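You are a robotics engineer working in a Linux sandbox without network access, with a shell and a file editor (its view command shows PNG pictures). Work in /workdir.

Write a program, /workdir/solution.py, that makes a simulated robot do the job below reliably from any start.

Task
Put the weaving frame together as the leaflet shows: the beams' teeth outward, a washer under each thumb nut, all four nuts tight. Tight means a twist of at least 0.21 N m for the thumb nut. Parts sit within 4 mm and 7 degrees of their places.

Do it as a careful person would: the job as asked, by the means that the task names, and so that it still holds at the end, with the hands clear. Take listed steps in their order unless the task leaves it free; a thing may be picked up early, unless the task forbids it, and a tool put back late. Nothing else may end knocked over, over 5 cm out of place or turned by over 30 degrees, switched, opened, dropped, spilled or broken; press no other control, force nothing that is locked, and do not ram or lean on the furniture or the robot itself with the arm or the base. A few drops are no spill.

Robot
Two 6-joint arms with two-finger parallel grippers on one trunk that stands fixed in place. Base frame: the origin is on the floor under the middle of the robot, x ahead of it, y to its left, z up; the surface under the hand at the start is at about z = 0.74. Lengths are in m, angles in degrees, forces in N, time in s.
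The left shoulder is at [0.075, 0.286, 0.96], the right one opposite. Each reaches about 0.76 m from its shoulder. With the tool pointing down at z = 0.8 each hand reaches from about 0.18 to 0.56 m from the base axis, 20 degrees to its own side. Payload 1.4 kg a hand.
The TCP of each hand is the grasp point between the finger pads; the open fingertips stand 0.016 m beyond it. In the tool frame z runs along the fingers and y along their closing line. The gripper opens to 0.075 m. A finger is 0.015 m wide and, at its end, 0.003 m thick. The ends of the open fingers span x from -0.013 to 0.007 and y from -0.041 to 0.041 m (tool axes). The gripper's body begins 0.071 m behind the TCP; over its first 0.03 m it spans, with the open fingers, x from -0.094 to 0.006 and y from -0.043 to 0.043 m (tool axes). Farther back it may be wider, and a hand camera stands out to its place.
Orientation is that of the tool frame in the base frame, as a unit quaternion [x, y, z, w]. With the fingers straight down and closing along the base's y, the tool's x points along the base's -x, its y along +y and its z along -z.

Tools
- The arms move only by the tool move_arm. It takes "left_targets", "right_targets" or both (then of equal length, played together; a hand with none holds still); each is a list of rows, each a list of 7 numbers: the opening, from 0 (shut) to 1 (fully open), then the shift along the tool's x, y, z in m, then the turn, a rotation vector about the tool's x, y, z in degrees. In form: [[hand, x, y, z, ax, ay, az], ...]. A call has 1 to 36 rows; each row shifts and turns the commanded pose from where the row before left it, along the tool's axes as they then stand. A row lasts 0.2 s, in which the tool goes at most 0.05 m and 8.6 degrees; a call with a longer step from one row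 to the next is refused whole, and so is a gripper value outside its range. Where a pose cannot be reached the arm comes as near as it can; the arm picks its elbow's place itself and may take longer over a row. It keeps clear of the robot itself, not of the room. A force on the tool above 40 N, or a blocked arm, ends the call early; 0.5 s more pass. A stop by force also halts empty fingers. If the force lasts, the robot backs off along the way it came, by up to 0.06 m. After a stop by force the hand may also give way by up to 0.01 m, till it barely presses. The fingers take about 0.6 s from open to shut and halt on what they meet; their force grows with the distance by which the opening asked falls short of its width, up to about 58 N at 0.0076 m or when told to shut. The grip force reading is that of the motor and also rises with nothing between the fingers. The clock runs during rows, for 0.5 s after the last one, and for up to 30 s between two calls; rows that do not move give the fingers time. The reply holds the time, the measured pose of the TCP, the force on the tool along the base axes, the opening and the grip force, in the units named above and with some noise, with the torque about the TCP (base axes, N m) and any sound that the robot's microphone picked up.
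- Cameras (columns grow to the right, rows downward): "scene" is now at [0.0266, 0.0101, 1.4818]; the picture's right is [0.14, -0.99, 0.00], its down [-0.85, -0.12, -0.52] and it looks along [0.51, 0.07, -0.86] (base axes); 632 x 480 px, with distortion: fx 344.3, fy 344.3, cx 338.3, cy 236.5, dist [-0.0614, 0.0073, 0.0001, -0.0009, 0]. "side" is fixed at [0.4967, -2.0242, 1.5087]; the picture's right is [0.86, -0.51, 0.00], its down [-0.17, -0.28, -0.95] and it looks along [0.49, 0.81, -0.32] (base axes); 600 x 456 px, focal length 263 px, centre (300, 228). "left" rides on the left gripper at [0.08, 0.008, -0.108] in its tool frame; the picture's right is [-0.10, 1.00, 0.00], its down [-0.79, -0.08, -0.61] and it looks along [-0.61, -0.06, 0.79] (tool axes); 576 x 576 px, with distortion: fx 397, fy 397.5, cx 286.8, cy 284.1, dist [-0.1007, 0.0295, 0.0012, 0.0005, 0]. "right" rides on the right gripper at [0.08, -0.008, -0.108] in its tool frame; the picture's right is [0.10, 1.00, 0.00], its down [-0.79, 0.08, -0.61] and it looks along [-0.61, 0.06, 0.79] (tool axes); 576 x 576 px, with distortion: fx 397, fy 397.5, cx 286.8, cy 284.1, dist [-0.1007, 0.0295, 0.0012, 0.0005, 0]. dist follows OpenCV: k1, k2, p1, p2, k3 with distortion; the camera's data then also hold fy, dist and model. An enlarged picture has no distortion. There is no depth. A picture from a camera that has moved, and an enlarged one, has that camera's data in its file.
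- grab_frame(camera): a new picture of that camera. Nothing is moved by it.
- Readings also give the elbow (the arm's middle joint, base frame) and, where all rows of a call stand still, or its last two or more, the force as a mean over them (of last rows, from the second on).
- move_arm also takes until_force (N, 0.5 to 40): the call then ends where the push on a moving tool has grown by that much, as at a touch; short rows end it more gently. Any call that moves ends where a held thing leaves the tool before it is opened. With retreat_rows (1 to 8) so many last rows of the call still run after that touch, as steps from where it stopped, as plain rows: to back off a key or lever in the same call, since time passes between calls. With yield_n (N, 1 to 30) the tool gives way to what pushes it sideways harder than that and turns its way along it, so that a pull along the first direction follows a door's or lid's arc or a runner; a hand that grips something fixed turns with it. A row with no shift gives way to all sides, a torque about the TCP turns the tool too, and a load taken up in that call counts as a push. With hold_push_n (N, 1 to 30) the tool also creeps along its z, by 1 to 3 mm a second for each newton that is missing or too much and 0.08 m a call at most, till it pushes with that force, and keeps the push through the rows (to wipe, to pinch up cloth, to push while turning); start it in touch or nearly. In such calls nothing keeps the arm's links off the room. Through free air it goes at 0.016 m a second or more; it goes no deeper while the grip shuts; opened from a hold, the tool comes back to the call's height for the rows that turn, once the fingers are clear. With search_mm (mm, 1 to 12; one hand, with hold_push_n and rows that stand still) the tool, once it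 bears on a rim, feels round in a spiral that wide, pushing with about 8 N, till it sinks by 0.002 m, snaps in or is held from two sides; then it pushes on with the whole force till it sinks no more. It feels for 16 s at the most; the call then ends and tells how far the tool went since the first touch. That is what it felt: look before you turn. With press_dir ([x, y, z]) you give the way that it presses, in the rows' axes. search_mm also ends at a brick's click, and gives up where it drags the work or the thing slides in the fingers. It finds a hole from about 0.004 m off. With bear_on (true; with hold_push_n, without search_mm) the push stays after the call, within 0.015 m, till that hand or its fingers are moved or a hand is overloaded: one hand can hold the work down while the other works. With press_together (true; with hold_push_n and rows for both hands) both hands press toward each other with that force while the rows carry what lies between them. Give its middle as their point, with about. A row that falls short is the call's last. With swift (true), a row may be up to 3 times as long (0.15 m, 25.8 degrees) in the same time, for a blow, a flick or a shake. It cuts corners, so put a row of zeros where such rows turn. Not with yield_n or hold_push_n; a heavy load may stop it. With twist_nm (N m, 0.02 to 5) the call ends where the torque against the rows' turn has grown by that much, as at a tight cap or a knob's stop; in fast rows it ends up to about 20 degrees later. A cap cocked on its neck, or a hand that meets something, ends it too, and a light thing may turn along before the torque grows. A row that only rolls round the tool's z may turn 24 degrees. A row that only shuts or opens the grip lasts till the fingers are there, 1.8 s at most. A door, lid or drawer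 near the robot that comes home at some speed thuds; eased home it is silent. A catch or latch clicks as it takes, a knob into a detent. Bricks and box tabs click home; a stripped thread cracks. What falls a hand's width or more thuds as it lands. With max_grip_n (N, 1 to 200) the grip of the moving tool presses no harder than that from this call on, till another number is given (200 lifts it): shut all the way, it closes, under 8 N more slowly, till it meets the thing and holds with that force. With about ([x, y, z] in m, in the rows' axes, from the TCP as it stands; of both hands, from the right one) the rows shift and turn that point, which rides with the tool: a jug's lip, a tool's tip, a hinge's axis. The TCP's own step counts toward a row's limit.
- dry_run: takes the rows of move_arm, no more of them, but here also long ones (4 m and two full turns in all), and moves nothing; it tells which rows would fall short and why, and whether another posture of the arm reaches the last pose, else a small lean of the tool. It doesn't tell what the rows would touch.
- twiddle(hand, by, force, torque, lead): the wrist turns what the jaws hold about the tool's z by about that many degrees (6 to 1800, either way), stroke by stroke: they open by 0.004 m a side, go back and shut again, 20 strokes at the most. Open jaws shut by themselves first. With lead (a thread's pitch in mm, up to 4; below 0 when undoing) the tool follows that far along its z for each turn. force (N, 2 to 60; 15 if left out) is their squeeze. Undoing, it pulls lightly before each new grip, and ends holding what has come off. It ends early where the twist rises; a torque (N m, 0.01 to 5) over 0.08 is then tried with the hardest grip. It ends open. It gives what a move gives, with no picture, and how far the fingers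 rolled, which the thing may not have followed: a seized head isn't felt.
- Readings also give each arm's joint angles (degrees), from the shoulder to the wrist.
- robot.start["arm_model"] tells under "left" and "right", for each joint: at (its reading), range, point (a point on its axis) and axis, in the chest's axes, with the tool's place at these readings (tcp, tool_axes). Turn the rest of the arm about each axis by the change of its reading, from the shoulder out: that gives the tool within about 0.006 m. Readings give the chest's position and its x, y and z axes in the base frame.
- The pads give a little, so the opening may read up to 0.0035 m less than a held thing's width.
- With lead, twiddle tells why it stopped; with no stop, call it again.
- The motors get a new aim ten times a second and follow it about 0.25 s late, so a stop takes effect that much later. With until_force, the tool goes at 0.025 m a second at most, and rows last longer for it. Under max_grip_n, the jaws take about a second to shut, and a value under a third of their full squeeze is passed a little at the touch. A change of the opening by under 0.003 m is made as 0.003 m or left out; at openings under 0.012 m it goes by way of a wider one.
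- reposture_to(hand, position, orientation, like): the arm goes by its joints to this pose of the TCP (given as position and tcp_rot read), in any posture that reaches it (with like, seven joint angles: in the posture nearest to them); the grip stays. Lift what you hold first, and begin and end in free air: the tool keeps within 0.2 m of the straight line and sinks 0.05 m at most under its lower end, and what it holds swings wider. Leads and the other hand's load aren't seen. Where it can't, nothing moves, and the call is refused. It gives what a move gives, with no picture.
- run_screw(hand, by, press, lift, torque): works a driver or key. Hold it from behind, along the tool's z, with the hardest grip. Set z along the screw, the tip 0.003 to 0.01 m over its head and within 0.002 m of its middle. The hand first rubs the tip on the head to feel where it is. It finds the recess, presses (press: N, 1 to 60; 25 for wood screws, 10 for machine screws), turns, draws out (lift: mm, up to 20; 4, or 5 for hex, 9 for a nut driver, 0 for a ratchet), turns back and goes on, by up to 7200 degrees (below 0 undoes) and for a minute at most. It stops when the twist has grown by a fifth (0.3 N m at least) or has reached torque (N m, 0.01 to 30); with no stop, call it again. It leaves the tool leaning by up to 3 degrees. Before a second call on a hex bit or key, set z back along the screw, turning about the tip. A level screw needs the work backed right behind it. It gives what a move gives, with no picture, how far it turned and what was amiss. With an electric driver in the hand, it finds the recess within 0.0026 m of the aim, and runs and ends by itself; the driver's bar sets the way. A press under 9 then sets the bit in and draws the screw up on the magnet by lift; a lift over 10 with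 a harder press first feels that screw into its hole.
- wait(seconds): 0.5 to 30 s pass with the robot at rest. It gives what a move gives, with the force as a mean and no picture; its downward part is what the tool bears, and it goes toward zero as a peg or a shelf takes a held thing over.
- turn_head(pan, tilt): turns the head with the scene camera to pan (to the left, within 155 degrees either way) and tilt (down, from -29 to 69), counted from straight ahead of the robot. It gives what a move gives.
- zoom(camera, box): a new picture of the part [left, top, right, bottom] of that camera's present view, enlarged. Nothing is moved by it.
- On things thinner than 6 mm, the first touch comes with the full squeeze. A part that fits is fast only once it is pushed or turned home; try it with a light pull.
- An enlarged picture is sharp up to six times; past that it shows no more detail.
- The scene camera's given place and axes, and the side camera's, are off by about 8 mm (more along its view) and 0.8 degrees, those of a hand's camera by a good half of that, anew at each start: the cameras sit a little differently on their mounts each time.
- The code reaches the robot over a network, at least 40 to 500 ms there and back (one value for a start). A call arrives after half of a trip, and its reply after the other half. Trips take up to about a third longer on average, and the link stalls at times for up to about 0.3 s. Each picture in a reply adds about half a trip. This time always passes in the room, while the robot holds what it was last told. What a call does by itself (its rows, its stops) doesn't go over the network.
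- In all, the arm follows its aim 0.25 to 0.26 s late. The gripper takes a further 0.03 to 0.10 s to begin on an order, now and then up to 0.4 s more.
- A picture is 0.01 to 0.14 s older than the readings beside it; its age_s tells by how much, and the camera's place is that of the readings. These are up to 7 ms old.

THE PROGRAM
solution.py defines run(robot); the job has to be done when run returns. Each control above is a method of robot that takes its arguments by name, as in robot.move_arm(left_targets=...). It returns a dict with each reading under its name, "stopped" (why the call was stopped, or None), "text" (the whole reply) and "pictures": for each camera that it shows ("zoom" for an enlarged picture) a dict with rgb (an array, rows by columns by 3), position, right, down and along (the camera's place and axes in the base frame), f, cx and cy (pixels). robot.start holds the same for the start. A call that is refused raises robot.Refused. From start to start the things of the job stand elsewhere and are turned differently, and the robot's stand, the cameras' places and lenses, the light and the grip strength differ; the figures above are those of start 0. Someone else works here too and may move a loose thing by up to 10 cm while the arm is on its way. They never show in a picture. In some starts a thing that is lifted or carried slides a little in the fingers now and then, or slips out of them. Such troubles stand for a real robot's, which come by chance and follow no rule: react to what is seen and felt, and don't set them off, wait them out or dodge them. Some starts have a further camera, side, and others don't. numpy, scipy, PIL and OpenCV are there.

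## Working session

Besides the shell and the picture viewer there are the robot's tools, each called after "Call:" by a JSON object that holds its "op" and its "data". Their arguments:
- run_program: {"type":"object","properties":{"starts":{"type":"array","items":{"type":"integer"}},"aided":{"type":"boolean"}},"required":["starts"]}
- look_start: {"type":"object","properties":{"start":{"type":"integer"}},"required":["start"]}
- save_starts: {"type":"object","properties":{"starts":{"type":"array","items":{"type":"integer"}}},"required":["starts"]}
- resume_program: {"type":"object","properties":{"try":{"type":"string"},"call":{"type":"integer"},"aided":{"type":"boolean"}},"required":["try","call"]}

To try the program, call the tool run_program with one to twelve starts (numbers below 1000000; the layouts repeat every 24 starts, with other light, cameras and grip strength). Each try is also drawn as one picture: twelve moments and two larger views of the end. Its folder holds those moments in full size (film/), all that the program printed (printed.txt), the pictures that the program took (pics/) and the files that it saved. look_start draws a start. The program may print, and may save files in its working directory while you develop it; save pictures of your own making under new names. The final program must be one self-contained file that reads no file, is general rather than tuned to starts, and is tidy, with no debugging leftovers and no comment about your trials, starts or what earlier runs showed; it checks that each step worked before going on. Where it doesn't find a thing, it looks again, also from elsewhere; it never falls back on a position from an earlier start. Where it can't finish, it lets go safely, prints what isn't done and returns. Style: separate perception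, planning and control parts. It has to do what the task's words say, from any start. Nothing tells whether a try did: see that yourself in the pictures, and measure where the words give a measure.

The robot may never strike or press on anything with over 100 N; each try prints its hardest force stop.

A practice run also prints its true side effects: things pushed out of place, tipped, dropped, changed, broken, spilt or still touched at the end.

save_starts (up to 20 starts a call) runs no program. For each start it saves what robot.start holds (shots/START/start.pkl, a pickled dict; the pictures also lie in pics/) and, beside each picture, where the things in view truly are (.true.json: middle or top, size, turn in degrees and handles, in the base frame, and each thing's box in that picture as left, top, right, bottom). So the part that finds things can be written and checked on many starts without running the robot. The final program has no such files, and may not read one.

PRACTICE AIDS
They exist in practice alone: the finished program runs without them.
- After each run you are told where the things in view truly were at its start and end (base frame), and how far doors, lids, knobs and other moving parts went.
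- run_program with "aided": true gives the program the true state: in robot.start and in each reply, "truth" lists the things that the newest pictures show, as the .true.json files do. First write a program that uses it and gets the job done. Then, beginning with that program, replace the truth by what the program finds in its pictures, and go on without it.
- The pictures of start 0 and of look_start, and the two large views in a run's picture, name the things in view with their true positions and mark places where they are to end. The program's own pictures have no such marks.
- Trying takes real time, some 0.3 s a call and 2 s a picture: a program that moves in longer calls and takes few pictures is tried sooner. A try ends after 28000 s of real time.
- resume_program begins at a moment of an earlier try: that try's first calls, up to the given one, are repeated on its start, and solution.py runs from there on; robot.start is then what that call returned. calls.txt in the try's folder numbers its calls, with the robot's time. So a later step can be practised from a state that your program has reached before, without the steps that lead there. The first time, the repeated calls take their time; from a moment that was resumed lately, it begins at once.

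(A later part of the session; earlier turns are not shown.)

```bash
cd /workdir; cat src/30_vision.py src/32_finding.py
```

```text
# ======================================================================================
# Perception: pictures, and fitting the edges of shapes to them
# ======================================================================================
class Picture:
    """A picture with its lens. Camera axes: x to the right, y down, z along the view."""

    def __init__(self, data):
        self.rgb = np.asarray(data["rgb"], np.uint8)
        self.smooth = cv2.GaussianBlur(self.rgb.astype(np.float32), (0, 0), 0.7)
        self.height, self.width = self.rgb.shape[:2]
        self.focal = np.array([data["f"], data.get("fy") or data["f"]], float)
        self.centre = np.array([data["cx"], data["cy"]], float)
        self.dist = np.zeros(5) if data.get("dist") is None else np.array(data["dist"], float)
        self.white = np.array([220.0, 195, 150])
        axes = np.c_[data["right"], data["down"], data["along"]]
        self.read_pose = frame(data["position"], Rotation.from_matrix(axes).as_matrix())

    def project(self, points):
        """Pixels of points given in camera axes."""
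        x, y = np.clip(points[:, :2] / np.maximum(points[:, 2:], 1e-3), -1.8, 1.8).T
        k1, k2, p1, p2, k3 = self.dist
        r2 = x * x + y * y
        radial = 1 + r2 * (k1 + r2 * (k2 + r2 * k3))
        bent = np.c_[x * radial + 2 * p1 * x * y + p2 * (r2 + 2 * x * x),
                     y * radial + p1 * (r2 + 2 * y * y) + 2 * p2 * x * y]
        return bent * self.focal + self.centre

    def rays(self, pixels):
        """Lines of sight of pixels, in camera axes, with z = 1."""
        pixels = np.atleast_2d(pixels).astype(float)
        rays = np.c_[(pixels - self.centre) / self.focal, np.ones(len(pixels))]
        for _ in range(8):
            rays[:, :2] += (pixels - self.project(rays)) / self.focal
        return rays

    def holds(self, pixels, border=3):
        return ((pixels >= border) & (pixels <= [self.width - 1 - border, self.height - 1 - border])).all(1)

    def may_show(self, shape, T):
        """Whether any of a shape, at pose T in camera axes, can be in the picture."""
        centre = apply(T, shape.centre)
        half = np.maximum(self.centre, [self.width, self.height] - self.centre) / self.focal * 1.2
        return bool(np.all(np.abs(centre[:2]) - half * centre[2] < shape.radius * np.hypot(1, half)))

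    def colours(self, pixels):
        """Colours at an array of pixels (..., 2)."""
        grid = pixels.reshape(len(pixels), -1, 2).astype(np.float32)
        found = cv2.remap(self.smooth, grid, None, cv2.INTER_LINEAR, borderMode=cv2.BORDER_REPLICATE)
        return found.reshape(pixels.shape[:-1] + (3,))

    def meets(self, camera, pixels, height):
        """Where the lines of sight of pixels meet a level plane."""
        rays = self.rays(pixels) @ camera[:3, :3].T
        return camera[:3, 3] + rays * ((height - camera[2, 3]) / np.minimum(rays[:, 2:], -0.05))

    def likeness(self, colours, palette):
        """How well colours (..., 3) suit a part's palette, from 0 to 1; `white` is the board's colour here."""
        red, green, blue = np.moveaxis(np.log((colours + 3) / (self.white + 3), dtype=np.float32), -1, 0)
        best = 0
        for ranges in palette:
            inside = [np.minimum(value - low, high - value) / blur
                      for value, (low, high), blur in zip((red - green, blue - green, green), ranges, (0.05, 0.05, 0.15))]
            best = np.maximum(best, np.clip(np.min(inside, 0) + 0.7, 0, 1))
        return best

    def shows(self, camera, points):
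        """Colours at points of the room (..., 3); black outside the picture."""
        seen = apply(inverse(camera), points.reshape(-1, 3))
        pixels = self.project(seen)
        inside = (self.holds(pixels, 0) & (seen[:, 2] > 0)).reshape(points.shape[:-1] + (1,))
        return self.colours(pixels.reshape(points.shape[:-1] + (2,))) * inside


def mosaic(tiles):
    """Joins enlarged pictures of one view into one picture."""
    focal = float(np.median([tile["f"] for tile in tiles]))
    spans = [(np.array([[0, 0], tile["rgb"].shape[1::-1]]) - [tile["cx"], tile["cy"]]) * focal / tile["f"]
             for tile in tiles]
    low = np.min([span[0] for span in spans], 0)
    size = tuple(int(n) for n in np.max([span[1] for span in spans], 0) - low)
    total, weight = np.zeros(size[::-1] + (3,), np.float32), np.zeros(size[::-1], np.float32)
    for tile, span in zip(tiles, spans):
        warp = np.c_[np.eye(2) * focal / tile["f"], span[0] - low]
        inward = cv2.distanceTransform(np.pad(np.ones(tile["rgb"].shape[:2], np.uint8)[2:-2, 2:-2], 2), cv2.DIST_C, 3)
        share = cv2.warpAffine(inward, warp, size)
        total += cv2.warpAffine(tile["rgb"], warp, size, flags=cv2.INTER_CUBIC) * share[..., None]
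        weight += share
    rgb = total / np.maximum(weight, 1e-6)[..., None]
    return Picture(dict(tiles[0], rgb=rgb.round(), f=focal, cx=-low[0], cy=-low[1]))


def hidden(points, scenery):
    """Which points (camera axes) the scenery hides: a list of (shape, pose in camera axes, growth)."""
    lost = np.zeros(len(points), bool)
    rays, ranges = unit(points), np.linalg.norm(points, axis=1)

    def passing(index, centre, radius):
        along = np.clip(rays[index] @ centre, 0, ranges[index])
        return index[np.linalg.norm(rays[index] * along[:, None] - centre, axis=1) < radius]

    for shape, T, grow in scenery:
        near = passing(np.flatnonzero(~lost), apply(T, shape.centre), shape.radius + 2 * abs(grow))
        if len(near):
            back = inverse(T)
            for solid in shape.solids:
                index = passing(near, apply(T, solid.centre), solid.radius + 2 * abs(grow))
                if len(index):
                    lost[index] |= solid.blocks(apply(back, points[index]), back[:3, 3], grow)
    return lost


class Trace:
    """Points on the visible edges of a shape in one picture, and the picture's edges near them."""
    CHOICES = 3
    MODEL_ERROR = 0.17 * MM

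    def __init__(self, picture, shape, T, scenery, spacing=5.0):
        """T is the shape's pose in camera axes."""
        self.picture = picture
        eye = inverse(T)[:3, 3]
        sight = unit(eye - (shape.a + shape.b) / 2)
        first, second = (sight * shape.first).sum(1), (sight * shape.second).sum(1)
        outline = (first > 0) != (second > 0)
        shown = np.flatnonzero(outline | ~shape.round & (np.maximum(first, second) > 0.05))
        a, b = apply(T, shape.a[shown]), apply(T, shape.b[shown])
        length = np.linalg.norm(picture.project(a) - picture.project(b), axis=1)
        length[np.maximum(a[:, 2], b[:, 2]) < 0.02] = 0
        marks = np.r_[0, np.cumsum(np.minimum(length, 4000))]
        stations = np.arange(spacing / 2, marks[-1], spacing)
        which = np.searchsorted(marks, stations) - 1
        edge = shown[which]
        share = (stations - marks[which]) / (marks[which + 1] - marks[which])
        run = shape.b[edge] - shape.a[edge]
        local = shape.a[edge] + run * share[:, None]
        seen = apply(T, local)
        keep = np.flatnonzero(picture.holds(picture.project(seen)) & (seen[:, 2] > 0.02))
        keep = keep[~hidden(seen[keep], scenery)]
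        self.edge, self.share, self.local = edge[keep], share[keep], local[keep]
        self.weight, self.outline, self.distinct = shape.weight[self.edge], outline[self.edge], shape.distinct[self.edge]
        self.pixels = picture.project(seen[keep])
        along = unit(picture.project(apply(T, self.local + unit(run[keep]) * 1e-4)) - self.pixels)
        self.normals = np.c_[along[:, 1], -along[:, 0]]
        outward = (shape.first + shape.second)[self.edge]
        out = picture.project(apply(T, self.local + outward * 1e-4)) - self.pixels
        self.normals *= np.where((out * self.normals).sum(1) < 0, -1, 1)[:, None]

    def __len__(self):
        return len(self.local)

    def beside(self, distance):
        """Pixels at a distance outside the shape's outline, or inside if that is negative."""
        return (self.pixels + self.normals * distance)[self.outline]

    def search(self, reach):
        """Finds the strongest edges within reach (pixels) to either side of each point."""
        reach = int(math.ceil(reach))
        offsets = np.arange(-reach - 2, reach + 3)
        line = self.pixels[:, None] + self.normals[:, None] * offsets[:, None]
        along = self.normals[:, None, ::-1] * [1.5, -1.5]
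        strips = [self.picture.colours(line + along * k) for k in (-1, 0, 1)]
        profile = sum(strips) / 3
        slope = np.linalg.norm(profile[:, 2:] - profile[:, :-2], axis=2) / 2
        askew = np.linalg.norm(strips[2] - strips[0], axis=2)[:, 2:-2] / 3
        before, here, after = slope[:, :-2], slope[:, 1:-1], slope[:, 2:]
        peak = (here >= before) & (here > after) & (here > 3) & (askew < 0.6 * here) & self.picture.holds(
            line[:, 2:-2].reshape(-1, 2), 2).reshape(here.shape)
        place = offsets[2:-2] + 0.5 * (before - after) / np.minimum(before - 2 * here + after, -1e-6)
        strength = np.where(peak, here, 0)
        best = np.argsort(-strength, axis=1)[:, :self.CHOICES]
        self.strength = np.take_along_axis(strength, best, 1)
        self.places = np.take_along_axis(place, best, 1) + (self.pixels * self.normals).sum(1)[:, None]

    def equations(self, T, tolerance):
        """Misfits (pixels) at pose T, their weights, and their slopes for shifts in camera axes."""
        seen = apply(T, self.local)
        misfits = (self.picture.project(seen) * self.normals).sum(1)[:, None] - self.places
        allowed = np.hypot(tolerance, self.MODEL_ERROR * self.picture.focal[0] / seen[:, 2:])
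        trust = self.strength / (self.strength + 8) / (1 + (misfits / allowed) ** 2) ** 2
        pick = trust.argmax(1)[:, None]
        misfit, trust = np.take_along_axis(misfits, pick, 1)[:, 0], np.take_along_axis(trust, pick, 1)[:, 0]
        scale = self.normals * self.picture.focal / seen[:, 2:]
        slope = np.c_[scale, -(scale * seen[:, :2]).sum(1) / seen[:, 2]]
        return misfit, trust * self.weight * (self.distinct | (tolerance < 1)), slope, seen


class Relief:
    """How strongly a picture shows edges of each direction, blurred so that a rough outline finds them."""
    DIRECTIONS = 8

    def __init__(self, picture, step):
        """Step is the size of its cells, in pixels."""
        self.step = step
        size = (picture.width // step, picture.height // step)
        self.small = cv2.resize(picture.smooth[:size[1] * step, :size[0] * step], size, interpolation=cv2.INTER_AREA)
        dx, dy = cv2.Sobel(self.small, -1, 1, 0) / 8, cv2.Sobel(self.small, -1, 0, 1) / 8
        angles = np.arange(self.DIRECTIONS) * math.pi / self.DIRECTIONS
        across = np.array([np.linalg.norm(dx * math.cos(a) + dy * math.sin(a), axis=2) for a in angles])
        edges = np.maximum(across - np.roll(across, self.DIRECTIONS // 2, 0), 0)
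        self.maps = np.array([cv2.GaussianBlur(e / (e + 10), (0, 0), 0.8) for e in edges])

    def sums(self, maps, layers, pixels, weights, shifts):
        """The weighted mean of the maps over some points, for each shift (in cells) of those."""
        cells = np.round((pixels + 0.5) / self.step - 0.5).astype(np.int32)
        x = np.clip(cells[:, :1] + shifts[:, 0], 0, maps.shape[2] - 1)
        y = np.clip(cells[:, 1:] + shifts[:, 1], 0, maps.shape[1] - 1)
        return weights @ maps[layers[:, None], y, x] / max(weights.sum(), 1e-9)

    def match(self, traces, shifts):
        pixels, normals, weights = (np.concatenate([getattr(t, name) for t in traces])
                                    for name in ("pixels", "normals", "weight"))
        layers = np.round(np.arctan2(normals[:, 1], normals[:, 0]) * self.DIRECTIONS / math.pi).astype(int)
        return self.sums(self.maps, layers % self.DIRECTIONS, pixels, weights.astype(np.float32), shifts)


def shifts_within(span, step=1):
    line = np.arange(-(int(span) // step) * step, int(span) + 1, step, dtype=np.int32)
    return np.stack(np.meshgrid(line, line), -1).reshape(-1, 2)


def rounds(doubt):
    """The (reach, tolerance) in pixels of each round of a fit that may start off by so many pixels."""
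    reach = min(max(doubt, 6.0), 36.0)
    return [(r, r / 2.4) for r in reach / 2.0 ** np.arange(4) if r > 4.4] + [(3, 0.9)]


class Unknown:
    """A pose to be fitted, with what is known of it before, and the shapes that move with it."""

    def __init__(self, pose, spread=None, pieces=()):
        self.prior, self.pose, self.spread, self.pieces = pose, pose, spread, list(pieces)
        self.stiffness = np.eye(6) * 1e12 if spread is None else np.linalg.inv(spread)
        self.count = self.support = 0.0   # of its edge points: how many are in view, how well they match
        self.presence = 0.0               # the like for its outline, which shows in any light: about 1 if it is there
        self.rim = np.zeros((0, 2))       # pixels just inside its outline


class Fit:
    """Fits the pose of a camera's carrier, and of the things that it sees, to the edges in a picture."""
    WORTH = 0.25   # of one edge point, per square pixel: neighbours err alike
    BLUR = 0.6     # pixels by which a whole outline may seem swollen or shrunk

    def __init__(self, picture, viewer, mount, things, screens=(), spacing=5.0):
        """Screens are shapes that only hide: (shape, pose in camera axes, growth)."""
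        self.picture, self.viewer, self.mount, self.spacing = picture, viewer, mount, spacing
        self.things, self.screens = list(things), list(screens)

    def traces(self, spacing=None):
        back = inverse(self.viewer.pose @ self.mount)
        pieces = [(i, shape, local, back @ thing.pose @ local)
                  for i, thing in enumerate(self.things) for shape, local in thing.pieces]
        scenery = self.screens + [(shape, T, -0.1 * MM) for _, shape, _, T in pieces]
        found = [(i, local, Trace(self.picture, shape, T, scenery, spacing or self.spacing))
                 for i, shape, local, T in pieces if self.picture.may_show(shape, T)]
        return [item for item in found if len(item[2])]

    def run(self, schedule):
        unknowns = [self.viewer] + self.things
        for reach, tolerance in schedule:
            traces = self.traces()
            for _, _, trace in traces:
                trace.search(reach)
            for _ in range(5):
                H, g = self.normal_equations(traces, tolerance)
                for unknown, step in zip(unknowns, np.linalg.solve(H, -g).reshape(-1, 6)):
                    unknown.pose = nudged(unknown.pose, step)
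        spread = np.linalg.inv(H)
        for i, unknown in enumerate(unknowns):
            unknown.spread = spread[6 * i:6 * i + 6, 6 * i:6 * i + 6]
        for i, thing in enumerate(self.things):
            thing.rim = np.concatenate([np.zeros((0, 2))] + [trace.beside(-2.5) for j, _, trace in traces if j == i])
        self.viewer.count = sum(thing.count for thing in self.things)
< truncated lines 272-293 >
...ling @ J) * (swelling @ misfit)
            emphasis = np.c_[np.ones(len(trace)), np.where(trace.outline, 1, 0.25) * trace.distinct]
            counts[i] += trace.weight @ emphasis
            matched[i] += weight @ emphasis
        for thing, count, match in zip(self.things, counts, matched):
            thing.count, thing.support = count[0], match[0] / max(count[0], 1e-9)
            thing.presence = match[1] / max(count[1], 8) / 0.65
        return H, g

    def sweep(self, span):
        """Likely poses of the viewer when the picture may be off by up to span pixels, best first."""
        relief, shifts = Relief(self.picture, 4), shifts_within(span / 4)
        start, found = self.viewer.pose, []
        for roll, advance in itertools.product((-6, -4, -2, 0, 2, 4, 6), (-14, 0, 14)):
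            camera = start @ self.mount @ at(z=advance, yaw=roll)
            self.viewer.pose = camera @ inverse(self.mount)
            traces = [trace for _, _, trace in self.traces(12)]
            if traces:
                scores = relief.match(traces, shifts)
                x, y = shifts[scores.argmax()] * relief.step / self.picture.focal
                found.append((scores.max(), camera @ frame(R=rot([y, -x, 0])) @ inverse(self.mount)))
        self.viewer.pose = start
        return [pose for _, pose in sorted(found, key=lambda item: -item[0])]
# ======================================================================================
# Perception: finding the board and the parts
# ======================================================================================
SURE, LIKELY, STILL_THERE, FAINT = 0.85, 0.6, 0.45, 0.33   # marks of a fit


def level_grid(T, half_x, half_y, cell):
    """Points of the plane z = 0 of a frame, as an array (x, y, 3)."""
    x, y = np.meshgrid(np.arange(-half_x, half_x + 1e-9, cell), np.arange(-half_y, half_y + 1e-9, cell), indexing="ij")
    return apply(T, np.stack([x, y, 0 * x], -1))


def find_board(picture):
    """The board's rough pose: the rectangle of its size that is lighter than its surroundings all round."""
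    cell, band = 0.005, 3
    half = np.round(BOARD_HALF / cell).astype(int)
    best = (12.0, None)
    for yaw in range(-30, 31, 2):
        origin = frame((0.5, 0, BOARD_TOP)) @ turn(EZ, yaw)
        points = level_grid(origin, 0.45, 0.85, cell)
        red = picture.shows(picture.read_pose, points)[..., 0]
        rises = []
        for axis, size in ((0, (2 * half[1], band)), (1, (band, 2 * half[0]))):
            strip = cv2.blur(red, size)
            rises += [np.roll(strip, side * (half[axis] - 2), axis) - np.roll(strip, side * (half[axis] + 2), axis)
                      for side in (-1, 1)]
        score = (np.min(rises, 0) + np.mean(rises, 0))[half[0]:-half[0], half[1]:-half[1]] / 2
        if score.max() > best[0]:
            x, y = np.unravel_index(score.argmax(), score.shape) + half
            best = (score.max(), frame(points[x, y], origin[:3, :3]))
    return best[1]


def set_white(picture, camera, board, scenery=()):
    """Takes the board's colour in this picture as its white, if enough of the board shows."""
    points = level_grid(board, 0.15, 0.41, 0.008).reshape(-1, 3)
    colours = picture.shows(camera, points[None])[0]
    lit = np.flatnonzero((colours[:, 0] > 90) & (colours[:, 2] < colours[:, 1]))
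    lit = lit[~hidden(apply(inverse(camera), points[lit]), scenery)]
    plain = lit[colours[lit].max(1) < 250]
    if len(plain) > 30:
        tint = np.median(colours[plain] / colours[plain, 1:2], 0)
        picture.white = tint * np.median(colours[lit, 2]) / tint[2]


def mark_of(part, kind, picture):
    """How well a fitted part agrees with the picture in edges and colour: about 1 if it is really there."""
    if part.count < 10 or not len(part.rim):
        return 0.0
    colour = picture.likeness(picture.colours(part.rim[None]), kind.colours).mean()
    return float(part.support * (0.6 + 0.8 * colour) / kind.contrast)


def bar_flanks(picture, T, screens, ends=False):
    """How much of the bar's colour shows just inside its outline and just outside: all round, or at its ends alone."""
    trace = Trace(picture, BAR.shape, T, screens + [(BAR.shape, T, -0.1 * MM)], 2)
    if not trace.outline.any():
        return np.zeros(2)
    sweep = picture.project(apply(T @ at(1), trace.local)) - trace.pixels
    weights = (np.abs((sweep * trace.normals).sum(1)) if ends else trace.weight)[trace.outline]
    colours = picture.colours(np.array([trace.beside(-2.5), trace.beside(3)]))
    return picture.likeness(colours, BAR.colours) @ weights / (weights.sum() + 10 * ends)


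def bar_slide(picture, T, screens, choices, ends=False):
    """The slide along the bar's axis with which its colour clearly fills its outline better: its grooves mislead edges."""
    fillings = {x: bar_flanks(picture, T @ at(x), screens, ends) @ (1, -1) + 0.05 * (x == 0) for x in choices}
    best = max(fillings, key=fillings.get)
    return at(best if fillings[best] > 0.62 * ends else 0)


def attitudes(kind, any_tilt):
    """Rotations to try for a part: the ways it can lie, at all headings, or else all tilts."""
    if not any_tilt:
        step = min(15.0, math.degrees(5 * MM / kind.shape.radius))
        return [(turn(EZ, yaw) @ rest)[:3, :3] for rest in kind.rests for yaw in kind.headings(rest, step)]
    small = kind.shape.radius < 0.05
    tilts = np.arange(18, 91 if kind is WASHER else 180, 18) if small else (9, 18, 28)
    rolls = kind.headings(kind.rests[0], 30 if kind is NUT else 18 if small else 4)
    return [(turn((math.cos(a), math.sin(a), 0), tilt) @ turn(EZ, roll))[:3, :3] for tilt in tilts for roll in rolls
            for a in np.linspace(0, 2 * math.pi, 4 + int(16 * math.sin(math.radians(tilt))), endpoint=False)]


class Finder:
    """Finds parts in one picture whose camera pose is known."""

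    def __init__(self, picture, camera, board, screens=()):
        self.picture, self.camera, self.board, self.screens = picture, camera, board, list(screens)
        self.back = inverse(camera)
        ahead = picture.meets(camera, np.array([picture.width, picture.height]) / 2, BOARD_TOP)[0]
        scale = picture.focal[0] / apply(self.back, ahead)[2]
        self.relief = Relief(picture, max(1, int(round(1.3 * MM * scale))))
        self.cell = self.relief.step / scale
        self.scenery, self.terrain = [], None

    def find(self, kind, wanted, known, guesses):
        """Up to `wanted` more parts of a kind; guesses are tried first, as (pose, lies flat, bonus on its mark)."""
        known, found = list(known), []
        self.take_in(known)
        likeness = self.picture.likeness(self.relief.small, kind.colours)

        def accept(candidates, least):
            for mark, body in sorted(candidates, key=lambda item: -item[0]):
                if mark > least and len(found) < wanted and not any(overlap(body, other) for other in known + found):
                    found.append(body)
            self.take_in(known + found)

        doubtful = []
        for pose, level, bonus in guesses:
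            mark, body = self.judge(kind, pose, level, 1.5)
            doubtful += [(mark + bonus, body)] if level else [(mark - 0.1, body)] + self.settle(kind, body.pose)
        accept(doubtful, SURE)
        for any_tilt in (False, True):
            tried = []
            while len(found) < wanted and len(tried) < wanted + (1 if any_tilt else 4):
                fresh = [seed for seed in self.seeds(kind, found + known)
                         if all(np.linalg.norm(seed - old) > 8 * self.relief.step for old in tried)]
                if not fresh:
                    break
                tried.append(fresh[0])
                doubtful += self.search(kind, fresh[0], likeness, any_tilt)
                accept(doubtful, SURE)
        accept(doubtful, LIKELY)
        return found

    def find_frame(self, pieces, near):
        """The best fit of the base with what is seated on it, as (shape, pose in its frame), flat and near a pose."""
        def fitted(pose, doubt):
            whole = Unknown(pose, lying_spread(8, 4), pieces)
            Fit(self.picture, Unknown(self.camera), np.eye(4), [whole], self.screens).run(rounds(doubt))
            return whole

        relief, shifts, rough = Relief(self.picture, 3 * self.relief.step), shifts_within(6), []
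        for yaw, spot in itertools.product(range(-36, 37, 3), level_grid(np.eye(4), 0.12, 0.12, 0.04).reshape(-1, 3)):
            pose = shifted(near @ turn(EZ, yaw), spot)
            scores = relief.match([Trace(self.picture, shape, self.back @ pose @ local, [], 3 * relief.step)
                                   for shape, local in pieces if shape.radius > 0.1], shifts)
            middle = self.picture.project(apply(self.back, pose[None, :3, 3]))
            moved = self.picture.meets(self.camera, middle + shifts[scores.argmax()] * relief.step, pose[2, 3])
            rough.append((scores.max(), frame(moved[0], pose[:3, :3])))
        fits = [fitted(near, 6)] + [fitted(pose, 14) for _, pose in sorted(rough, key=lambda item: -item[0])[:8]]
        return max(fits, key=lambda whole: whole.presence)

    def take_in(self, bodies):
        self.scenery = self.screens + [(b.kind.shape, self.back @ b.pose, -0.1 * MM) for b in [self.board] + bodies]
        self.terrain = Terrain().with_bodies([self.board] + bodies).grown(-Terrain.CELL)

    def seeds(self, kind, bodies):
        """Pixels where the kind's colour gathers on or near the board, away from the known bodies."""
        likeness = self.picture.likeness(self.relief.small, kind.colours[:1])
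        free = np.ones(likeness.shape, np.uint8)
        for body in bodies:
            for solid in body.kind.shape.solids:
                outline = self.picture.project(apply(self.back @ body.pose, solid.corners)) / self.relief.step
                cv2.fillConvexPoly(free, cv2.convexHull(outline.astype(np.int32)), 0)
        radius = kind.shape.radius / self.cell
        mass = cv2.GaussianBlur(likeness * cv2.erode(free, np.ones((3, 3))), (0, 0), radius * 0.45)
        peaks = np.argwhere((mass == cv2.dilate(mass, np.ones((int(radius) | 1,) * 2))) & (mass > 0.06))
        if not len(peaks):
            return []
        pixels = (peaks[:, ::-1] + 0.5) * self.relief.step
        spots = apply(inverse(self.board.pose), self.picture.meets(self.camera, pixels, BOARD_TOP + 0.01))
        off = np.linalg.norm(np.maximum(np.abs(spots[:, :2]) - BOARD_HALF, 0), axis=1)
        rank = mass[tuple(peaks.T)] / (1 + (off / 0.04) ** 2)
        return [pixels[i] for i in np.argsort(-rank) if off[i] < 0.16]

    def search(self, kind, seed, likeness, any_tilt):
        """The best few fits of a part near a pixel, as (mark, body)."""
        span = kind.shape.radius * 0.6 / self.cell + 3
        shifts = shifts_within(span, 1 if span < 14 else 2)
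        middle = self.picture.meets(self.camera, seed, BOARD_TOP + 0.012)[0]
        rough = []
        for R in attitudes(kind, any_tilt):
            pose = frame(middle - R @ kind.shape.centre, R)
            trace = Trace(self.picture, kind.shape, self.back @ pose, [], (3 + span / 12) * self.relief.step)
            if trace.outline.sum() > 5:
                inner, outer = (self.relief.sums(likeness[None], np.zeros(len(rim), int), rim, np.ones(len(rim)), shifts)
                                for rim in (trace.beside(k * self.relief.step) for k in (-2, 3)))
                scores = self.relief.match([trace], shifts) + 0.25 * (inner - 0.5 * outer)
                moved = self.picture.meets(self.camera, seed + shifts[scores.argmax()] * self.relief.step, middle[2])
                rough.append((scores.max(), shifted(pose, moved[0] - middle)))
        rough.sort(key=lambda item: -item[0])
        fitted = [self.refine(kind, pose, spread_of(4, 9), []) for _, pose in rough[:12 if any_tilt else 5]]
        for _, part in fitted[:3] if kind is BAR else ():
            slide = bar_slide(self.picture, self.back @ part.pose, self.screens, range(-72, 73, 3))
            fitted.append(self.refine(kind, part.pose @ slide, spread_of(4, 9), []))
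        fitted.sort(key=lambda item: -item[0])
        return [result for _, unknown in fitted[:2] for result in self.settle(kind, unknown.pose)]

    def refine(self, kind, pose, spread, scenery):
        part = Unknown(pose, spread, [(kind.shape, np.eye(4))])
        Fit(self.picture, Unknown(self.camera), np.eye(4), [part], scenery, 3).run(rounds(6) * 2)
        whole = Trace(self.picture, kind.shape, self.back @ part.pose, [], 3).weight.sum()
        spill = bar_flanks(self.picture, self.back @ part.pose, self.screens)[1] if kind is BAR else 0.0
        return mark_of(part, kind, self.picture) * min(1.0, 0.6 + 0.6 * part.count / max(whole, 1)) * (1 - spill), part

    def judge(self, kind, pose, level, leeway_mm):
        spread = lying_spread(leeway_mm, 3) if level else spread_of(leeway_mm, 4)
        mark, part = self.refine(kind, pose, spread, self.scenery)
        body = Body(kind, part.pose, level)
        if not level:
            sight = unit(body.middle - self.camera[:3, 3]) * 6 * MM
            body.spread[:3, :3] += np.outer(sight, sight)
        return mark, body

    def settle(self, kind, pose):
        """A part's fits when it is slid along the line of sight until it rests on something."""
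        axis = EZ if kind.axis is None else kind.axis
        ups = np.array([(rest @ spin)[2, :3] for rest in kind.rests for spin in kind.spins])
        up = ups[(ups @ pose[2, :3]).argmax()]
        if kind.axis is not None and not axis @ EZ:
            up = unit(pose[2, :3] - axis * (pose[2, :3] @ axis))
        middle = apply(pose, kind.shape.centre)
        lean = angle_between(pose[:3, :3] @ up, EZ)
        tries = [(pose, False)] if lean > 2.5 else []
        if lean < 10:
            tries.append((turned_about(pose, middle, aligning(pose[:3, :3] @ up, EZ)), True))
        results = []
        for pose, level in tries:
            under = Terrain.underside(kind.shape, pose)
            under = under[np.argsort(under[:, 2])][::max(1, len(under) // 600)]
            slides = unit(middle - self.camera[:3, 3]) * np.arange(-70, 40, 0.5)[:, None] * MM
            gaps = self.terrain.clearance(under + slides[:, None])
            for i in np.flatnonzero((gaps[:-1] > 0) & (gaps[1:] <= 0) & (gaps[:-1] < 2 * MM))[-2:]:
                mark, body = self.judge(kind, shifted(pose, slides[i] - EZ * gaps[i]), level, 1)
                results.append((mark + 0.06 * level, body))
        return results


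def overlap(one, other):
    """Whether two bodies would be inside each other."""
    if np.linalg.norm(one.middle - other.middle) > one.kind.shape.radius + other.kind.shape.radius:
        return False
    if one.kind is other.kind:
        return np.linalg.norm(one.middle - other.middle) < 0.015
    return other.kind.shape.distance(apply(inverse(other.pose), one.middle[None]))[0] < -5 * MM
```

```bash
cd /workdir; cat src/34_tracking.py src/40_kinematics.py
```

```text
# ======================================================================================
# Perception: keeping the scene and the hands up to date
# ======================================================================================
class Setback(Exception):
    """A step has not worked out; the scene has to be looked over again."""


def obstacles(picture, camera, scene):
    """A height map of what stands beside and behind the board: wherever the bench's own colour is hidden."""
    terrain = Terrain()
    cells = np.stack(np.mgrid[0:Terrain.SIZE[0]:2, 0:Terrain.SIZE[1]:2], -1) * Terrain.CELL + Terrain.CORNER
    points = np.insert(cells, 2, BENCH_TOP, axis=2)
    local = apply(inverse(scene.board.pose), points)
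    beyond = (np.abs(local[..., :2]) - BOARD_HALF).max(-1)
    logs = np.log(picture.shows(camera, points) + 3)
    tint = logs[..., [0, 2]] - logs[..., 1:2]
    bench = np.median(tint[(beyond > 0.01) & (beyond < 0.03)], 0)
    hidden_bench = (np.linalg.norm(tint - bench, axis=2) > 0.17) & (beyond > 0.012) & (local[..., 0] > -0.12)
    for part in scene.parts:
        outline = picture.meets(camera, picture.project(apply(inverse(camera) @ part.pose, part.kind.shape.corners)), BENCH_TOP)
        hull = cv2.convexHull(((outline[:, 1::-1] - Terrain.CORNER[::-1]) / Terrain.CELL / 2).astype(np.int32))
        hidden_bench &= cv2.fillConvexPoly(np.ones(beyond.shape, np.uint8), hull, 0) > 0
    taken = cv2.morphologyEx(hidden_bench.astype(np.uint8), cv2.MORPH_OPEN, np.ones((7, 7))) > 0
    behind = (local[..., 0] > BOARD_HALF[0]) & (np.abs(local[..., 1]) < BOARD_HALF[1]) | (local[..., 0] > 0.3)
    inward = cv2.distanceTransform(taken.astype(np.uint8), cv2.DIST_L2, 3) * 2 * Terrain.CELL
    heights = BENCH_TOP + taken * np.where(behind, 0.36, np.clip(0.04 + inward, 0.062, 0.11))
    heights[(cells[..., 0] < 0.12) & (np.abs(cells[..., 1]) < 0.17)] = 1.3   # the robot's own trunk
    terrain.heights[:] = np.kron(heights, np.ones((2, 2)))
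    return terrain


def finger_mount(pictures, mount):
    """The hand camera's pose in the tool frame, corrected by where the open fingertips show in its pictures."""
    lens = pictures[0]
    grey = np.max([picture.smooth.max(2) for picture in pictures], axis=0)   # only the fingers are dark in all
    tips = np.array([[5.5, -38.8, 16], [5.5, 38.8, 16]]) * MM
    roots = np.array([[0, -42, -40], [0, 42, -40]]) * MM
    back, rays = inverse(mount), []
    for tip, root in zip(tips, roots):
        expected, neck, inside = lens.project(apply(back, [tip, tip * [1, 1.05, 0], root]))
        ahead = unit(expected - neck)
        across = np.array([ahead[1], -ahead[0]])
        along, aside = np.arange(-70, 50, 0.2), np.arange(-50, 50, 0.2)
        grid = expected + along[:, None, None] * ahead + aside[:, None] * across
        patch = cv2.remap(grey, grid.astype(np.float32), None, cv2.INTER_LINEAR)
        level = np.percentile(patch, (5, 80)) @ (0.55, 0.45)
        labels = cv2.connectedComponents((patch < level).astype(np.uint8))[1]
        finger = labels == np.bincount(labels[0], labels[0] > 0).argmax()
        end = np.flatnonzero(finger.any(1)).max()
        section = aside[finger[max(end - 14, 0)]]
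        if end > len(along) - 5 or not 5 < np.ptp(section) < 14:
            return None
        rays.append(unit(lens.rays(expected + along[end] * ahead + section.mean() * across)[0]) @ mount[:3, :3].T)
    planes = [np.eye(3) - np.outer(ray, ray) for ray in rays]
    position = np.linalg.solve(sum(planes), sum(plane @ tip for plane, tip in zip(planes, tips)))
    return frame(position, mount[:3, :3]) if np.linalg.norm(position - mount[:3, 3]) < 0.025 else None


class Eyes:
    """Takes pictures and brings the scene and the arms' calibration up to date with them."""
    TILE = np.array([158, 120])

    def __init__(self, robot, scene):
        self.robot, self.scene = robot, scene

    def picture(self, camera, box=None):
        if box is None:
            return self.robot.grab_frame(camera=camera)["pictures"][camera]
        return self.robot.zoom(camera=camera, box=[int(edge) for edge in box])["pictures"]["zoom"]

    def find_board(self):
        """Turns the head to the board and fixes the board's pose, which all else is measured against."""
        for pan, tilt in ((8, 57), (35, 55), (-25, 55), (8, 40)):
            self.robot.turn_head(pan=pan, tilt=tilt)
            picture = Picture(self.picture("scene"))
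            rough = find_board(picture)
            for pose in () if rough is None else (rough, rough @ turn(EZ, 180)):
                board = Unknown(pose, lying_spread(20, 2), [(BOARD.shape, np.eye(4))])
                viewer = Unknown(picture.read_pose, spread_of(9, 0.8))
                Fit(picture, viewer, np.eye(4), [board], spacing=3).run(rounds(12))
                if board.support > 0.42:
                    self.scene.board = Body(BOARD, board.pose)
                    self.robot.turn_head(pan=heading(board.pose[:3, 3] - viewer.pose[:3, 3]), tilt=57)
                    return
        raise Setback("the board is not in sight")

    def survey(self):
        """Finds the base and all loose parts with the scene camera."""
        scene = self.scene
        whole = Picture(self.picture("scene"))
        board = Unknown(scene.board.pose, None, [(BOARD.shape, np.eye(4))])
        viewer = Unknown(whole.read_pose, spread_of(12, 1))
        Fit(whole, viewer, np.eye(4), [board], spacing=3).run(rounds(20))
        region = level_grid(scene.board.pose @ at(10), 0.23, 0.55, 0.01).reshape(-1, 3)
        pixels = whole.project(apply(inverse(viewer.pose), region))
        low, high = np.maximum(pixels.min(0), 0), np.minimum(pixels.max(0), [whole.width, whole.height])
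        counts = np.ceil((high - low - 8) / (self.TILE - 8)).astype(int)
        corners = itertools.product(*(np.linspace(a, b, n) for a, b, n in zip(low, high - self.TILE, counts)))
        close = mosaic([self.picture("scene", np.r_[corner, corner + self.TILE]) for corner in corners])
        Fit(close, viewer, np.eye(4), [board]).run(rounds(12))
        if board.support < 0.35:
            scene.board = None
            raise Setback("the board does not show where it was")
        set_white(close, viewer.pose, scene.board.pose)
        finder = Finder(close, viewer.pose, scene.board)
        self.find_base(finder)
        for part in scene.seated(BAR) + scene.seated(BLOCK) + scene.seated(COMB):   # nothing holds these down
            finder.take_in([scene.base] + [other for other in scene.seated() if other is not part])
            if finder.judge(part.kind, part.pose, True, 1.5)[0] < LIKELY:
                part.set_loose()
        earlier = scene.loose()
        scene.parts = [part for part in scene.parts if part not in earlier]
        self.find_parts(finder, earlier)
        scene.surroundings = obstacles(whole, viewer.pose, scene)

    def find_base(self, finder):
        scene = self.scene
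        base = scene.base or Body(BASE, scene.board.pose @ BASE.holders[0])
        found = finder.find_frame([(BASE.shape, np.eye(4))] + [(p.kind.shape, p.local) for p in scene.seated()], base.pose)
        if found.presence < 0.5:
            raise Setback("the base is not in sight")
        scene.base, base.local, base.spread = base, found.pose, lying_spread(1, 1.5)

    def find_parts(self, finder, earlier=(), kinds=(BEAM, COMB, BLOCK, BAR, NUT, WASHER)):
        """Adds to the scene the missing parts that a finder can see."""
        scene = self.scene
        for kind in kinds:
            seats = [scene.place_pose(kind, place) @ at(z=kind.thread / MM) for place in scene.vacant(kind)]
            guesses = [(pose, True, 0.15) for pose in seats + [scene.board.pose @ holder for holder in kind.holders]]
            guesses += [(part.pose, part.level, 0.0) for part in earlier if part.kind is kind]
            if scene.missing(kind):
                for part in finder.find(kind, scene.missing(kind), [scene.base] + scene.parts, guesses):
                    scene.parts.append(part)
                    scene.seat(part)

    def screens(self, arm, camera):
        """What hides the bench from a hand's camera: the hands, and what this one holds."""
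        screens = [(arm.shape, inverse(arm.mount), 2.5 * MM)]
        screens.append((arm.partner.shape, inverse(camera) @ arm.partner.pose, 6 * MM))
        if arm.load is not None:
            screens.append((arm.load.kind.shape, inverse(arm.mount) @ arm.load.local, 1.5 * MM))
        return screens

    def look(self, arm, focus=None, pressing=False):
        """Takes a picture with a hand's camera and goes over it; if it does not fit, another one, once the hand rests."""
        with contextlib.suppress(Setback):
            return self.go_over(arm, Picture(self.picture(arm.side)), focus, pressing)
        arm.note(self.robot.wait(seconds=0.5))
        return self.go_over(arm, Picture(self.picture(arm.side)), focus, pressing)

    def go_over(self, arm, picture, focus=None, pressing=False):
        """Updates the hand, its load and the things in its picture; returns the focus's mark.

        A hand that presses on something bends, so the arm's calibration does not learn from it.
        """
        scene = self.scene
        tool, spread = arm.calibration.estimate()
        spread = spread + spread_of(2, 0.5) * pressing
        bodies = [scene.board, scene.base] + scene.loose() + [p for p in scene.seated() if p is focus]
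        bodies = [b for b in bodies if b in (scene.board, scene.base)
                  or picture.may_show(b.kind.shape, inverse(tool @ arm.mount) @ b.pose)]

        def prepared(start, freedom=0.2):
            things = [Unknown(b.pose, self.leeway(b, b is focus, freedom), [(b.kind.shape, np.eye(4))]) for b in bodies]
            things[1].pieces += [(p.kind.shape, p.local) for p in scene.seated() if p is not focus]
            viewer = Unknown(tool, spread)
            viewer.pose = start
            return Fit(picture, viewer, arm.mount, things, self.screens(arm, start @ arm.mount))

        doubt = 3 * picture.focal[0] / 0.17 * math.sqrt(np.trace(spread[:3, :3]) / 3 + (0.8 * MM) ** 2)
        fit = prepared(tool).run(rounds(doubt + picture.focal[0] / 60))
        if doubt > 25 or fit.viewer.support < 0.33:
            starts = prepared(tool).sweep(min(max(2 * doubt, 40), 130))[:3]
            starts = [prepared(start, 0).run(rounds(14) + rounds(30)).viewer.pose for start in starts]
            fit = max([fit] + [prepared(start).run(rounds(14)) for start in starts], key=lambda f: f.viewer.support)
        if fit.things[1].count > 120 and fit.things[1].presence < LIKELY:
            wider = prepared(tool, 3).run(rounds(30))
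            if wider.things[1].presence > max(fit.things[1].presence + 0.15, LIKELY):
                fit = wider
        if fit.viewer.support < 0.25 and fit.viewer.count > 40:
            raise Setback(f"the {arm.side} hand's picture does not match the scene")
        if fit.things[1].count > 120 and fit.things[1].presence < FAINT:
            raise Setback("the base is not where it was")
        if not pressing:
            arm.calibration.learn(fit.viewer.pose, fit.viewer.spread)
        arm.bend = step_between(arm.calibration.estimate()[0], fit.viewer.pose)
        camera = fit.viewer.pose @ arm.mount
        picture.white = arm.lens.white
        covers = [(b.kind.shape, inverse(camera) @ b.pose, 2 * MM) for b in bodies + scene.seated()]
        set_white(picture, camera, scene.board.pose, fit.screens + covers[1:])
        arm.lens.white, arm.view = picture.white, picture
        marks = {}
        for body, thing in zip(bodies[1:], fit.things[1:]):
            marks[body] = thing.presence
            if thing.presence > (STILL_THERE if body is focus else LIKELY):
                body.put(thing.pose, body.carrier)
                body.spread = thing.spread
        if arm.load is not None:
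            marks[arm.load] = self.fit_load(arm, picture, camera)
        if marks.get(focus, 0.0) > FAINT and focus.kind is BAR:
            screens = fit.screens[:2] + [cover for cover in covers if cover[0] is BLOCK.shape]
            focus.local = focus.local @ bar_slide(picture, inverse(camera) @ focus.pose, screens, range(-15, 16), ends=True)
        return marks.get(focus, 0.0)

    @staticmethod
    def leeway(body, in_focus, freedom):
        """The covariance that a body's pose starts a fit with, if things may have moved by `freedom` mm; a bar rolls."""
        if body.kind is BOARD or not freedom:
            return None
        shift = max(freedom, 3 if body.kind is BAR and body.level else in_focus)
        turning = math.degrees(shift * MM / body.kind.shape.radius)
        return body.spread + (lying_spread if body.level else spread_of)(shift, turning)

    def fit_load(self, arm, picture, camera):
        """Updates how the load sits in the fingers, where it may have slid; returns its mark."""
        load, scene = arm.load, self.scene
        screens = [(arm.shape, inverse(arm.mount), 0.8 * MM)]
        screens += [(b.kind.shape, inverse(camera) @ b.pose, -0.2 * MM) for b in [scene.board, scene.base] + scene.seated()]
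        shape, back = load.kind.shape, inverse(arm.mount)

        def fitted(start, spread):
            part = Unknown(load.local, spread, [(shape, np.eye(4))])
            part.pose = start
            Fit(picture, Unknown(np.eye(4)), arm.mount, [part], screens, 3).run(rounds(7))
            return part

        pivot = EZ * 0.012
        falling, swinging = np.r_[arm.pose[2, :3] * [1, 0, 1], 0, 0, 0], np.r_[np.cross(EY, load.local[:3, 3] - pivot), EY]
        sliding = np.array([falling * 4 * MM, np.r_[EZ, 0, 0, 0] * 1.5 * MM, swinging * 0.2])
        sliding = sliding.T @ sliding
        part = fitted(load.local, load.spread + sliding * 0.003 + spread_of(0.05, 0.2))
        if part.count < 10:   # it is hidden, so nothing speaks against it
            return LIKELY
        relief, rough = Relief(picture, 2), []
        shifts = np.array(list(itertools.product((-1, 0, 1), range(-16, 17))), np.int32)
        for tilt in np.arange(-6, 7) * 2.2 * MM / shape.radius:
            pose = turned_about(load.local, pivot, EY * tilt)
            trace = Trace(picture, shape, back @ pose, screens + [(shape, back @ pose, -0.1 * MM)], 4)
            if len(trace):
                scores = relief.match([trace], shifts)
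                slide = shifts[scores.argmax(), 1] * relief.step / picture.focal[1] * apply(back, pivot)[2]
                rough.append((scores.max(), shifted(pose, arm.mount[:3, 1] * [slide, 0, slide])))
        for pose in [load.local] + [pose for _, pose in sorted(rough, key=lambda item: -item[0])[:3]]:
            slid = fitted(pose, load.spread + sliding + spread_of(0.4, 1))
            margin = 0.1 + 0.015 * gap(part.pose, slid.pose)[1]
            if slid.presence > max(part.presence + margin, LIKELY):
                part = slid
        if part.presence > STILL_THERE:
            load.local, load.spread = part.pose, part.spread
        return part.presence

    def finder(self, arm):
        """A finder for a hand's last picture."""
        camera = arm.pose @ arm.mount
        return Finder(arm.view, camera, self.scene.board, self.screens(arm, camera))

    def find_again(self, arm, part):
        """Searches a hand's last picture for a loose part that is not as it was thought to be; True if it shows."""
        scene, finder = self.scene, self.finder(arm)
        others = [scene.base] + [p for p in scene.loose() + scene.seated() if p is not part]
        found = finder.find(part.kind, 1, others, [(part.pose, part.level, 0.0)])
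        for body in found:
            part.local, part.level, part.spread = body.local, body.level, body.spread
        return bool(found)
# ======================================================================================
# The arms' kinematics
# ======================================================================================
class Linkage:
    """Closed-form kinematics of one arm: a swivel, three pitch joints, a wrist yaw and a roll."""
    LEAST_BEND = 16   # degrees; with a straighter elbow the arm swings about its aim

    def __init__(self, model, chest):
        point = np.array(model["point"], float) + chest
        self.swivel = np.r_[point[0, :2], point[1, 2]]
        self.offset = np.linalg.norm(point[1] - self.swivel)
        upper, fore = point[3] - point[1], point[4] - point[3]
        self.upper, self.fore = np.linalg.norm(upper), np.linalg.norm(fore)
        self.straight = model["at"][3] - angle_between(upper, fore)
        axes = np.array(model["tool_axes"], float).T
        wrist = point[6] + axes[:, 2] * (axes[:, 2] @ (point[5] - point[6]))
        self.link = np.linalg.norm(wrist - point[4])
        self.wrist = axes.T @ (wrist - chest - model["tcp"])
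        self.limits = np.array(model["range"], float)[[0, 1, 3, 4, 5, 6]]
        self.limits[0], self.limits[4] = (-140, 140), self.limits[4] - 90

    def solve(self, poses):
        """For tool poses (n, 4, 4): joint angles in degrees, and each joint's point and axis."""
        R = poses[:, :3, :3]
        wrist = poses[:, :3, 3] + R @ self.wrist
        out = wrist - self.swivel
        azimuth = np.arctan2(out[:, 1], out[:, 0])
        radial = np.c_[np.cos(azimuth), np.sin(azimuth), 0 * azimuth]
        across = np.cross(EZ, radial)
        z = R[:, :, 2]
        pitch = np.arctan2((z * radial).sum(1), -z[:, 2])
        yaw = np.arcsin(np.clip((z * across).sum(1), -1, 1))
        forward = np.hypot(out[:, 0], out[:, 1]) - self.offset - self.link * np.sin(pitch)
        rise = out[:, 2] + self.link * np.cos(pitch)
        cosine = (forward ** 2 + rise ** 2 - self.upper ** 2 - self.fore ** 2) / (2 * self.upper * self.fore)
        bend = np.arccos(np.clip(cosine, -1, 1))
        lean = np.arctan2(forward, rise) - np.arctan2(self.fore * np.sin(bend), self.upper + self.fore * np.cos(bend))
        yaw_axis = radial * np.cos(pitch)[:, None] + EZ * np.sin(pitch)[:, None]
        roll = np.arctan2((R[:, :, 1] * yaw_axis).sum(1), -(R[:, :, 0] * yaw_axis).sum(1))
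        angles = np.degrees(np.c_[azimuth, lean, bend, math.pi - pitch - lean - bend, yaw, roll])
        angles[:, 2:4] += self.straight, -self.straight
        shoulder = self.swivel + radial * self.offset
        elbow = shoulder + self.upper * (radial * np.sin(lean)[:, None] + EZ * np.cos(lean)[:, None])
        knuckle = shoulder + radial * forward[:, None] + EZ * rise[:, None]
        points = np.stack([self.swivel + 0 * shoulder, shoulder, elbow, knuckle, wrist, wrist], 1)
        axes = np.stack([EZ + 0 * across, across, across, across, yaw_axis, z], 1)
        return angles, points, axes

    def angles(self, pose):
        return self.solve(pose[None])[0][0]

    def pose(self, angles):
        """The tool pose at six joint angles."""
        azimuth, lean, bend, wrist, yaw, roll = np.radians(angles + np.array([0, 0, -1, 1, 0, 0]) * self.straight)
        radial = np.array([math.cos(azimuth), math.sin(azimuth), 0])
        across = np.cross(EZ, radial)
        upper, fore, link = (radial * math.sin(a) + EZ * math.cos(a) for a in np.cumsum([lean, bend, wrist]))
        centre = self.swivel + radial * self.offset + upper * self.upper + fore * self.fore + link * self.link
        z = link * math.cos(yaw) + across * math.sin(yaw)
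        x = np.cross(across, link)
        R = np.c_[x, np.cross(z, x), z] @ rot(EZ * roll)
        return frame(centre - R @ self.wrist, R)

    def margin(self, angles):
        """For joint angles (n, 6): how many degrees they have to spare; the elbow's count half."""
        free = np.minimum(angles - self.limits[:, 0], self.limits[:, 1] - angles).min(1) - 1
        return np.minimum(free, (angles[:, 2] - self.straight - self.LEAST_BEND) / 2)


class Calibration:
    """Learns from the hand camera's fixes how the true tool pose differs from the one that is read.

    The unknowns, in a Kalman filter: joint offsets, sag under gravity, play in the gears, the shoulder's
    and the tool's mounting, and a small local remainder that fades as the hand moves on.
    """
    PLAY = 0.12   # degrees
    MASS_CENTRE = np.array([-0.04, 0, -0.11])
    LOCAL = np.r_[[1.0 * MM] * 3, np.radians([0.2] * 3)]
    JITTER = np.r_[[0.15 * MM] * 3, np.radians([0.04] * 3)]

    def __init__(self, linkage):
        self.linkage = linkage
        self.values = np.r_[np.zeros(6), np.radians([0, 1.2, 2.5, 7, 10, 1.5, self.PLAY]), np.zeros(23)]
        self.spread = np.diag(np.r_[np.radians([2.5] * 6), np.radians([0, 1, 2, 5, 7, 2]),
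                                    np.radians([0.04] + [0.06] * 5), [8 * MM] * 3, np.radians([0.5, 0.5, 1]),
                                    [1.5 * MM] * 3, np.radians([0.5] * 3), self.LOCAL] ** 2)
        self.reading, self.slack = None, np.zeros(6)

    def slack_after(self, slack, start, end):
        """Where the gears stand within their play (-1 to 1) after a move between two readings."""
        return np.clip(slack + (self.linkage.angles(end) - self.linkage.angles(start)) / self.PLAY, -1, 1)

    def loads(self, poses, points, axes):
        """For tool poses (n, 4, 4) and their joints: the lever by which the hand's weight turns each joint."""
        return (np.cross(placed(poses, self.MASS_CENTRE[None]) - points, -EZ) * axes).sum(2)

    def basis(self, reading, slack):
        """How each unknown shifts and turns the tool."""
        _, points, axes = (a[0] for a in self.linkage.solve(reading[None]))
        tcp, R = reading[:3, 3], reading[:3, :3]
        joints = np.c_[np.cross(axes, tcp - points), axes].T
        load = self.loads(reading[None], points, axes)[0]
        shoulder = np.eye(6)
        shoulder[:3, 3:] = -skew(tcp - points[0])
        return np.c_[joints, joints * load, joints * -slack, shoulder, np.kron(np.eye(2), R), np.eye(6)]

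    def follow(self, reading):
        """Takes note of a new reading."""
        if self.reading is not None:
            distance, angle = gap(self.reading, reading)
            if distance < 0.25 * MM and angle < 0.06:
                return
            self.slack = self.slack_after(self.slack, self.reading, reading)
            kept = np.r_[np.ones(30), np.full(6, math.exp(-distance / 0.25 - angle / 50))]
            self.values *= kept
            self.spread *= np.outer(kept, kept)
            self.spread[30:, 30:] += np.diag((1 - kept[30:] ** 2) * self.LOCAL ** 2 + self.JITTER ** 2)
        self.reading = reading

    def estimate(self):
        """The true tool pose now, and its covariance."""
        F = self.basis(self.reading, self.slack)
        return nudged(self.reading, F @ self.values), F @ self.spread @ F.T

    def learn(self, pose, spread):
        """Takes in the tool pose and covariance that a picture has made of the estimate."""
        F = self.basis(self.reading, self.slack)
        before = F @ self.spread @ F.T
        gain = self.spread @ F.T @ np.linalg.inv(before)
        self.values += gain @ (step_between(self.reading, pose) - F @ self.values)
        self.spread -= gain @ (before - spread) @ gain.T

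    def margin(self, poses):
        """The joints' margin as they will be read with the tool at each of these true poses."""
        offsets, sags, _, shoulder, mount, _ = self.values.reshape(6, 6)
        shoulder = turned_about(frame(shoulder[:3]), self.linkage.swivel, shoulder[3:])
        poses = inverse(shoulder) @ poses @ inverse(nudged(np.eye(4), mount))
        angles, points, axes = self.linkage.solve(poses)
        return self.linkage.margin(angles - np.degrees(offsets + sags * self.loads(poses, points, axes)))

    def readings_for(self, poses):
        """What has to be read, one after the other, for the tool to be at these true poses."""
        readings, last, slack = [], self.reading, self.slack
        for pose in poses:
            reading = pose
            for _ in range(6):
                now = self.slack_after(slack, last, reading)
                error = self.basis(reading, now) @ self.values
                reading = nudged(pose, -error)
            readings.append(reading)
            last, slack = reading, now
        return readings
```

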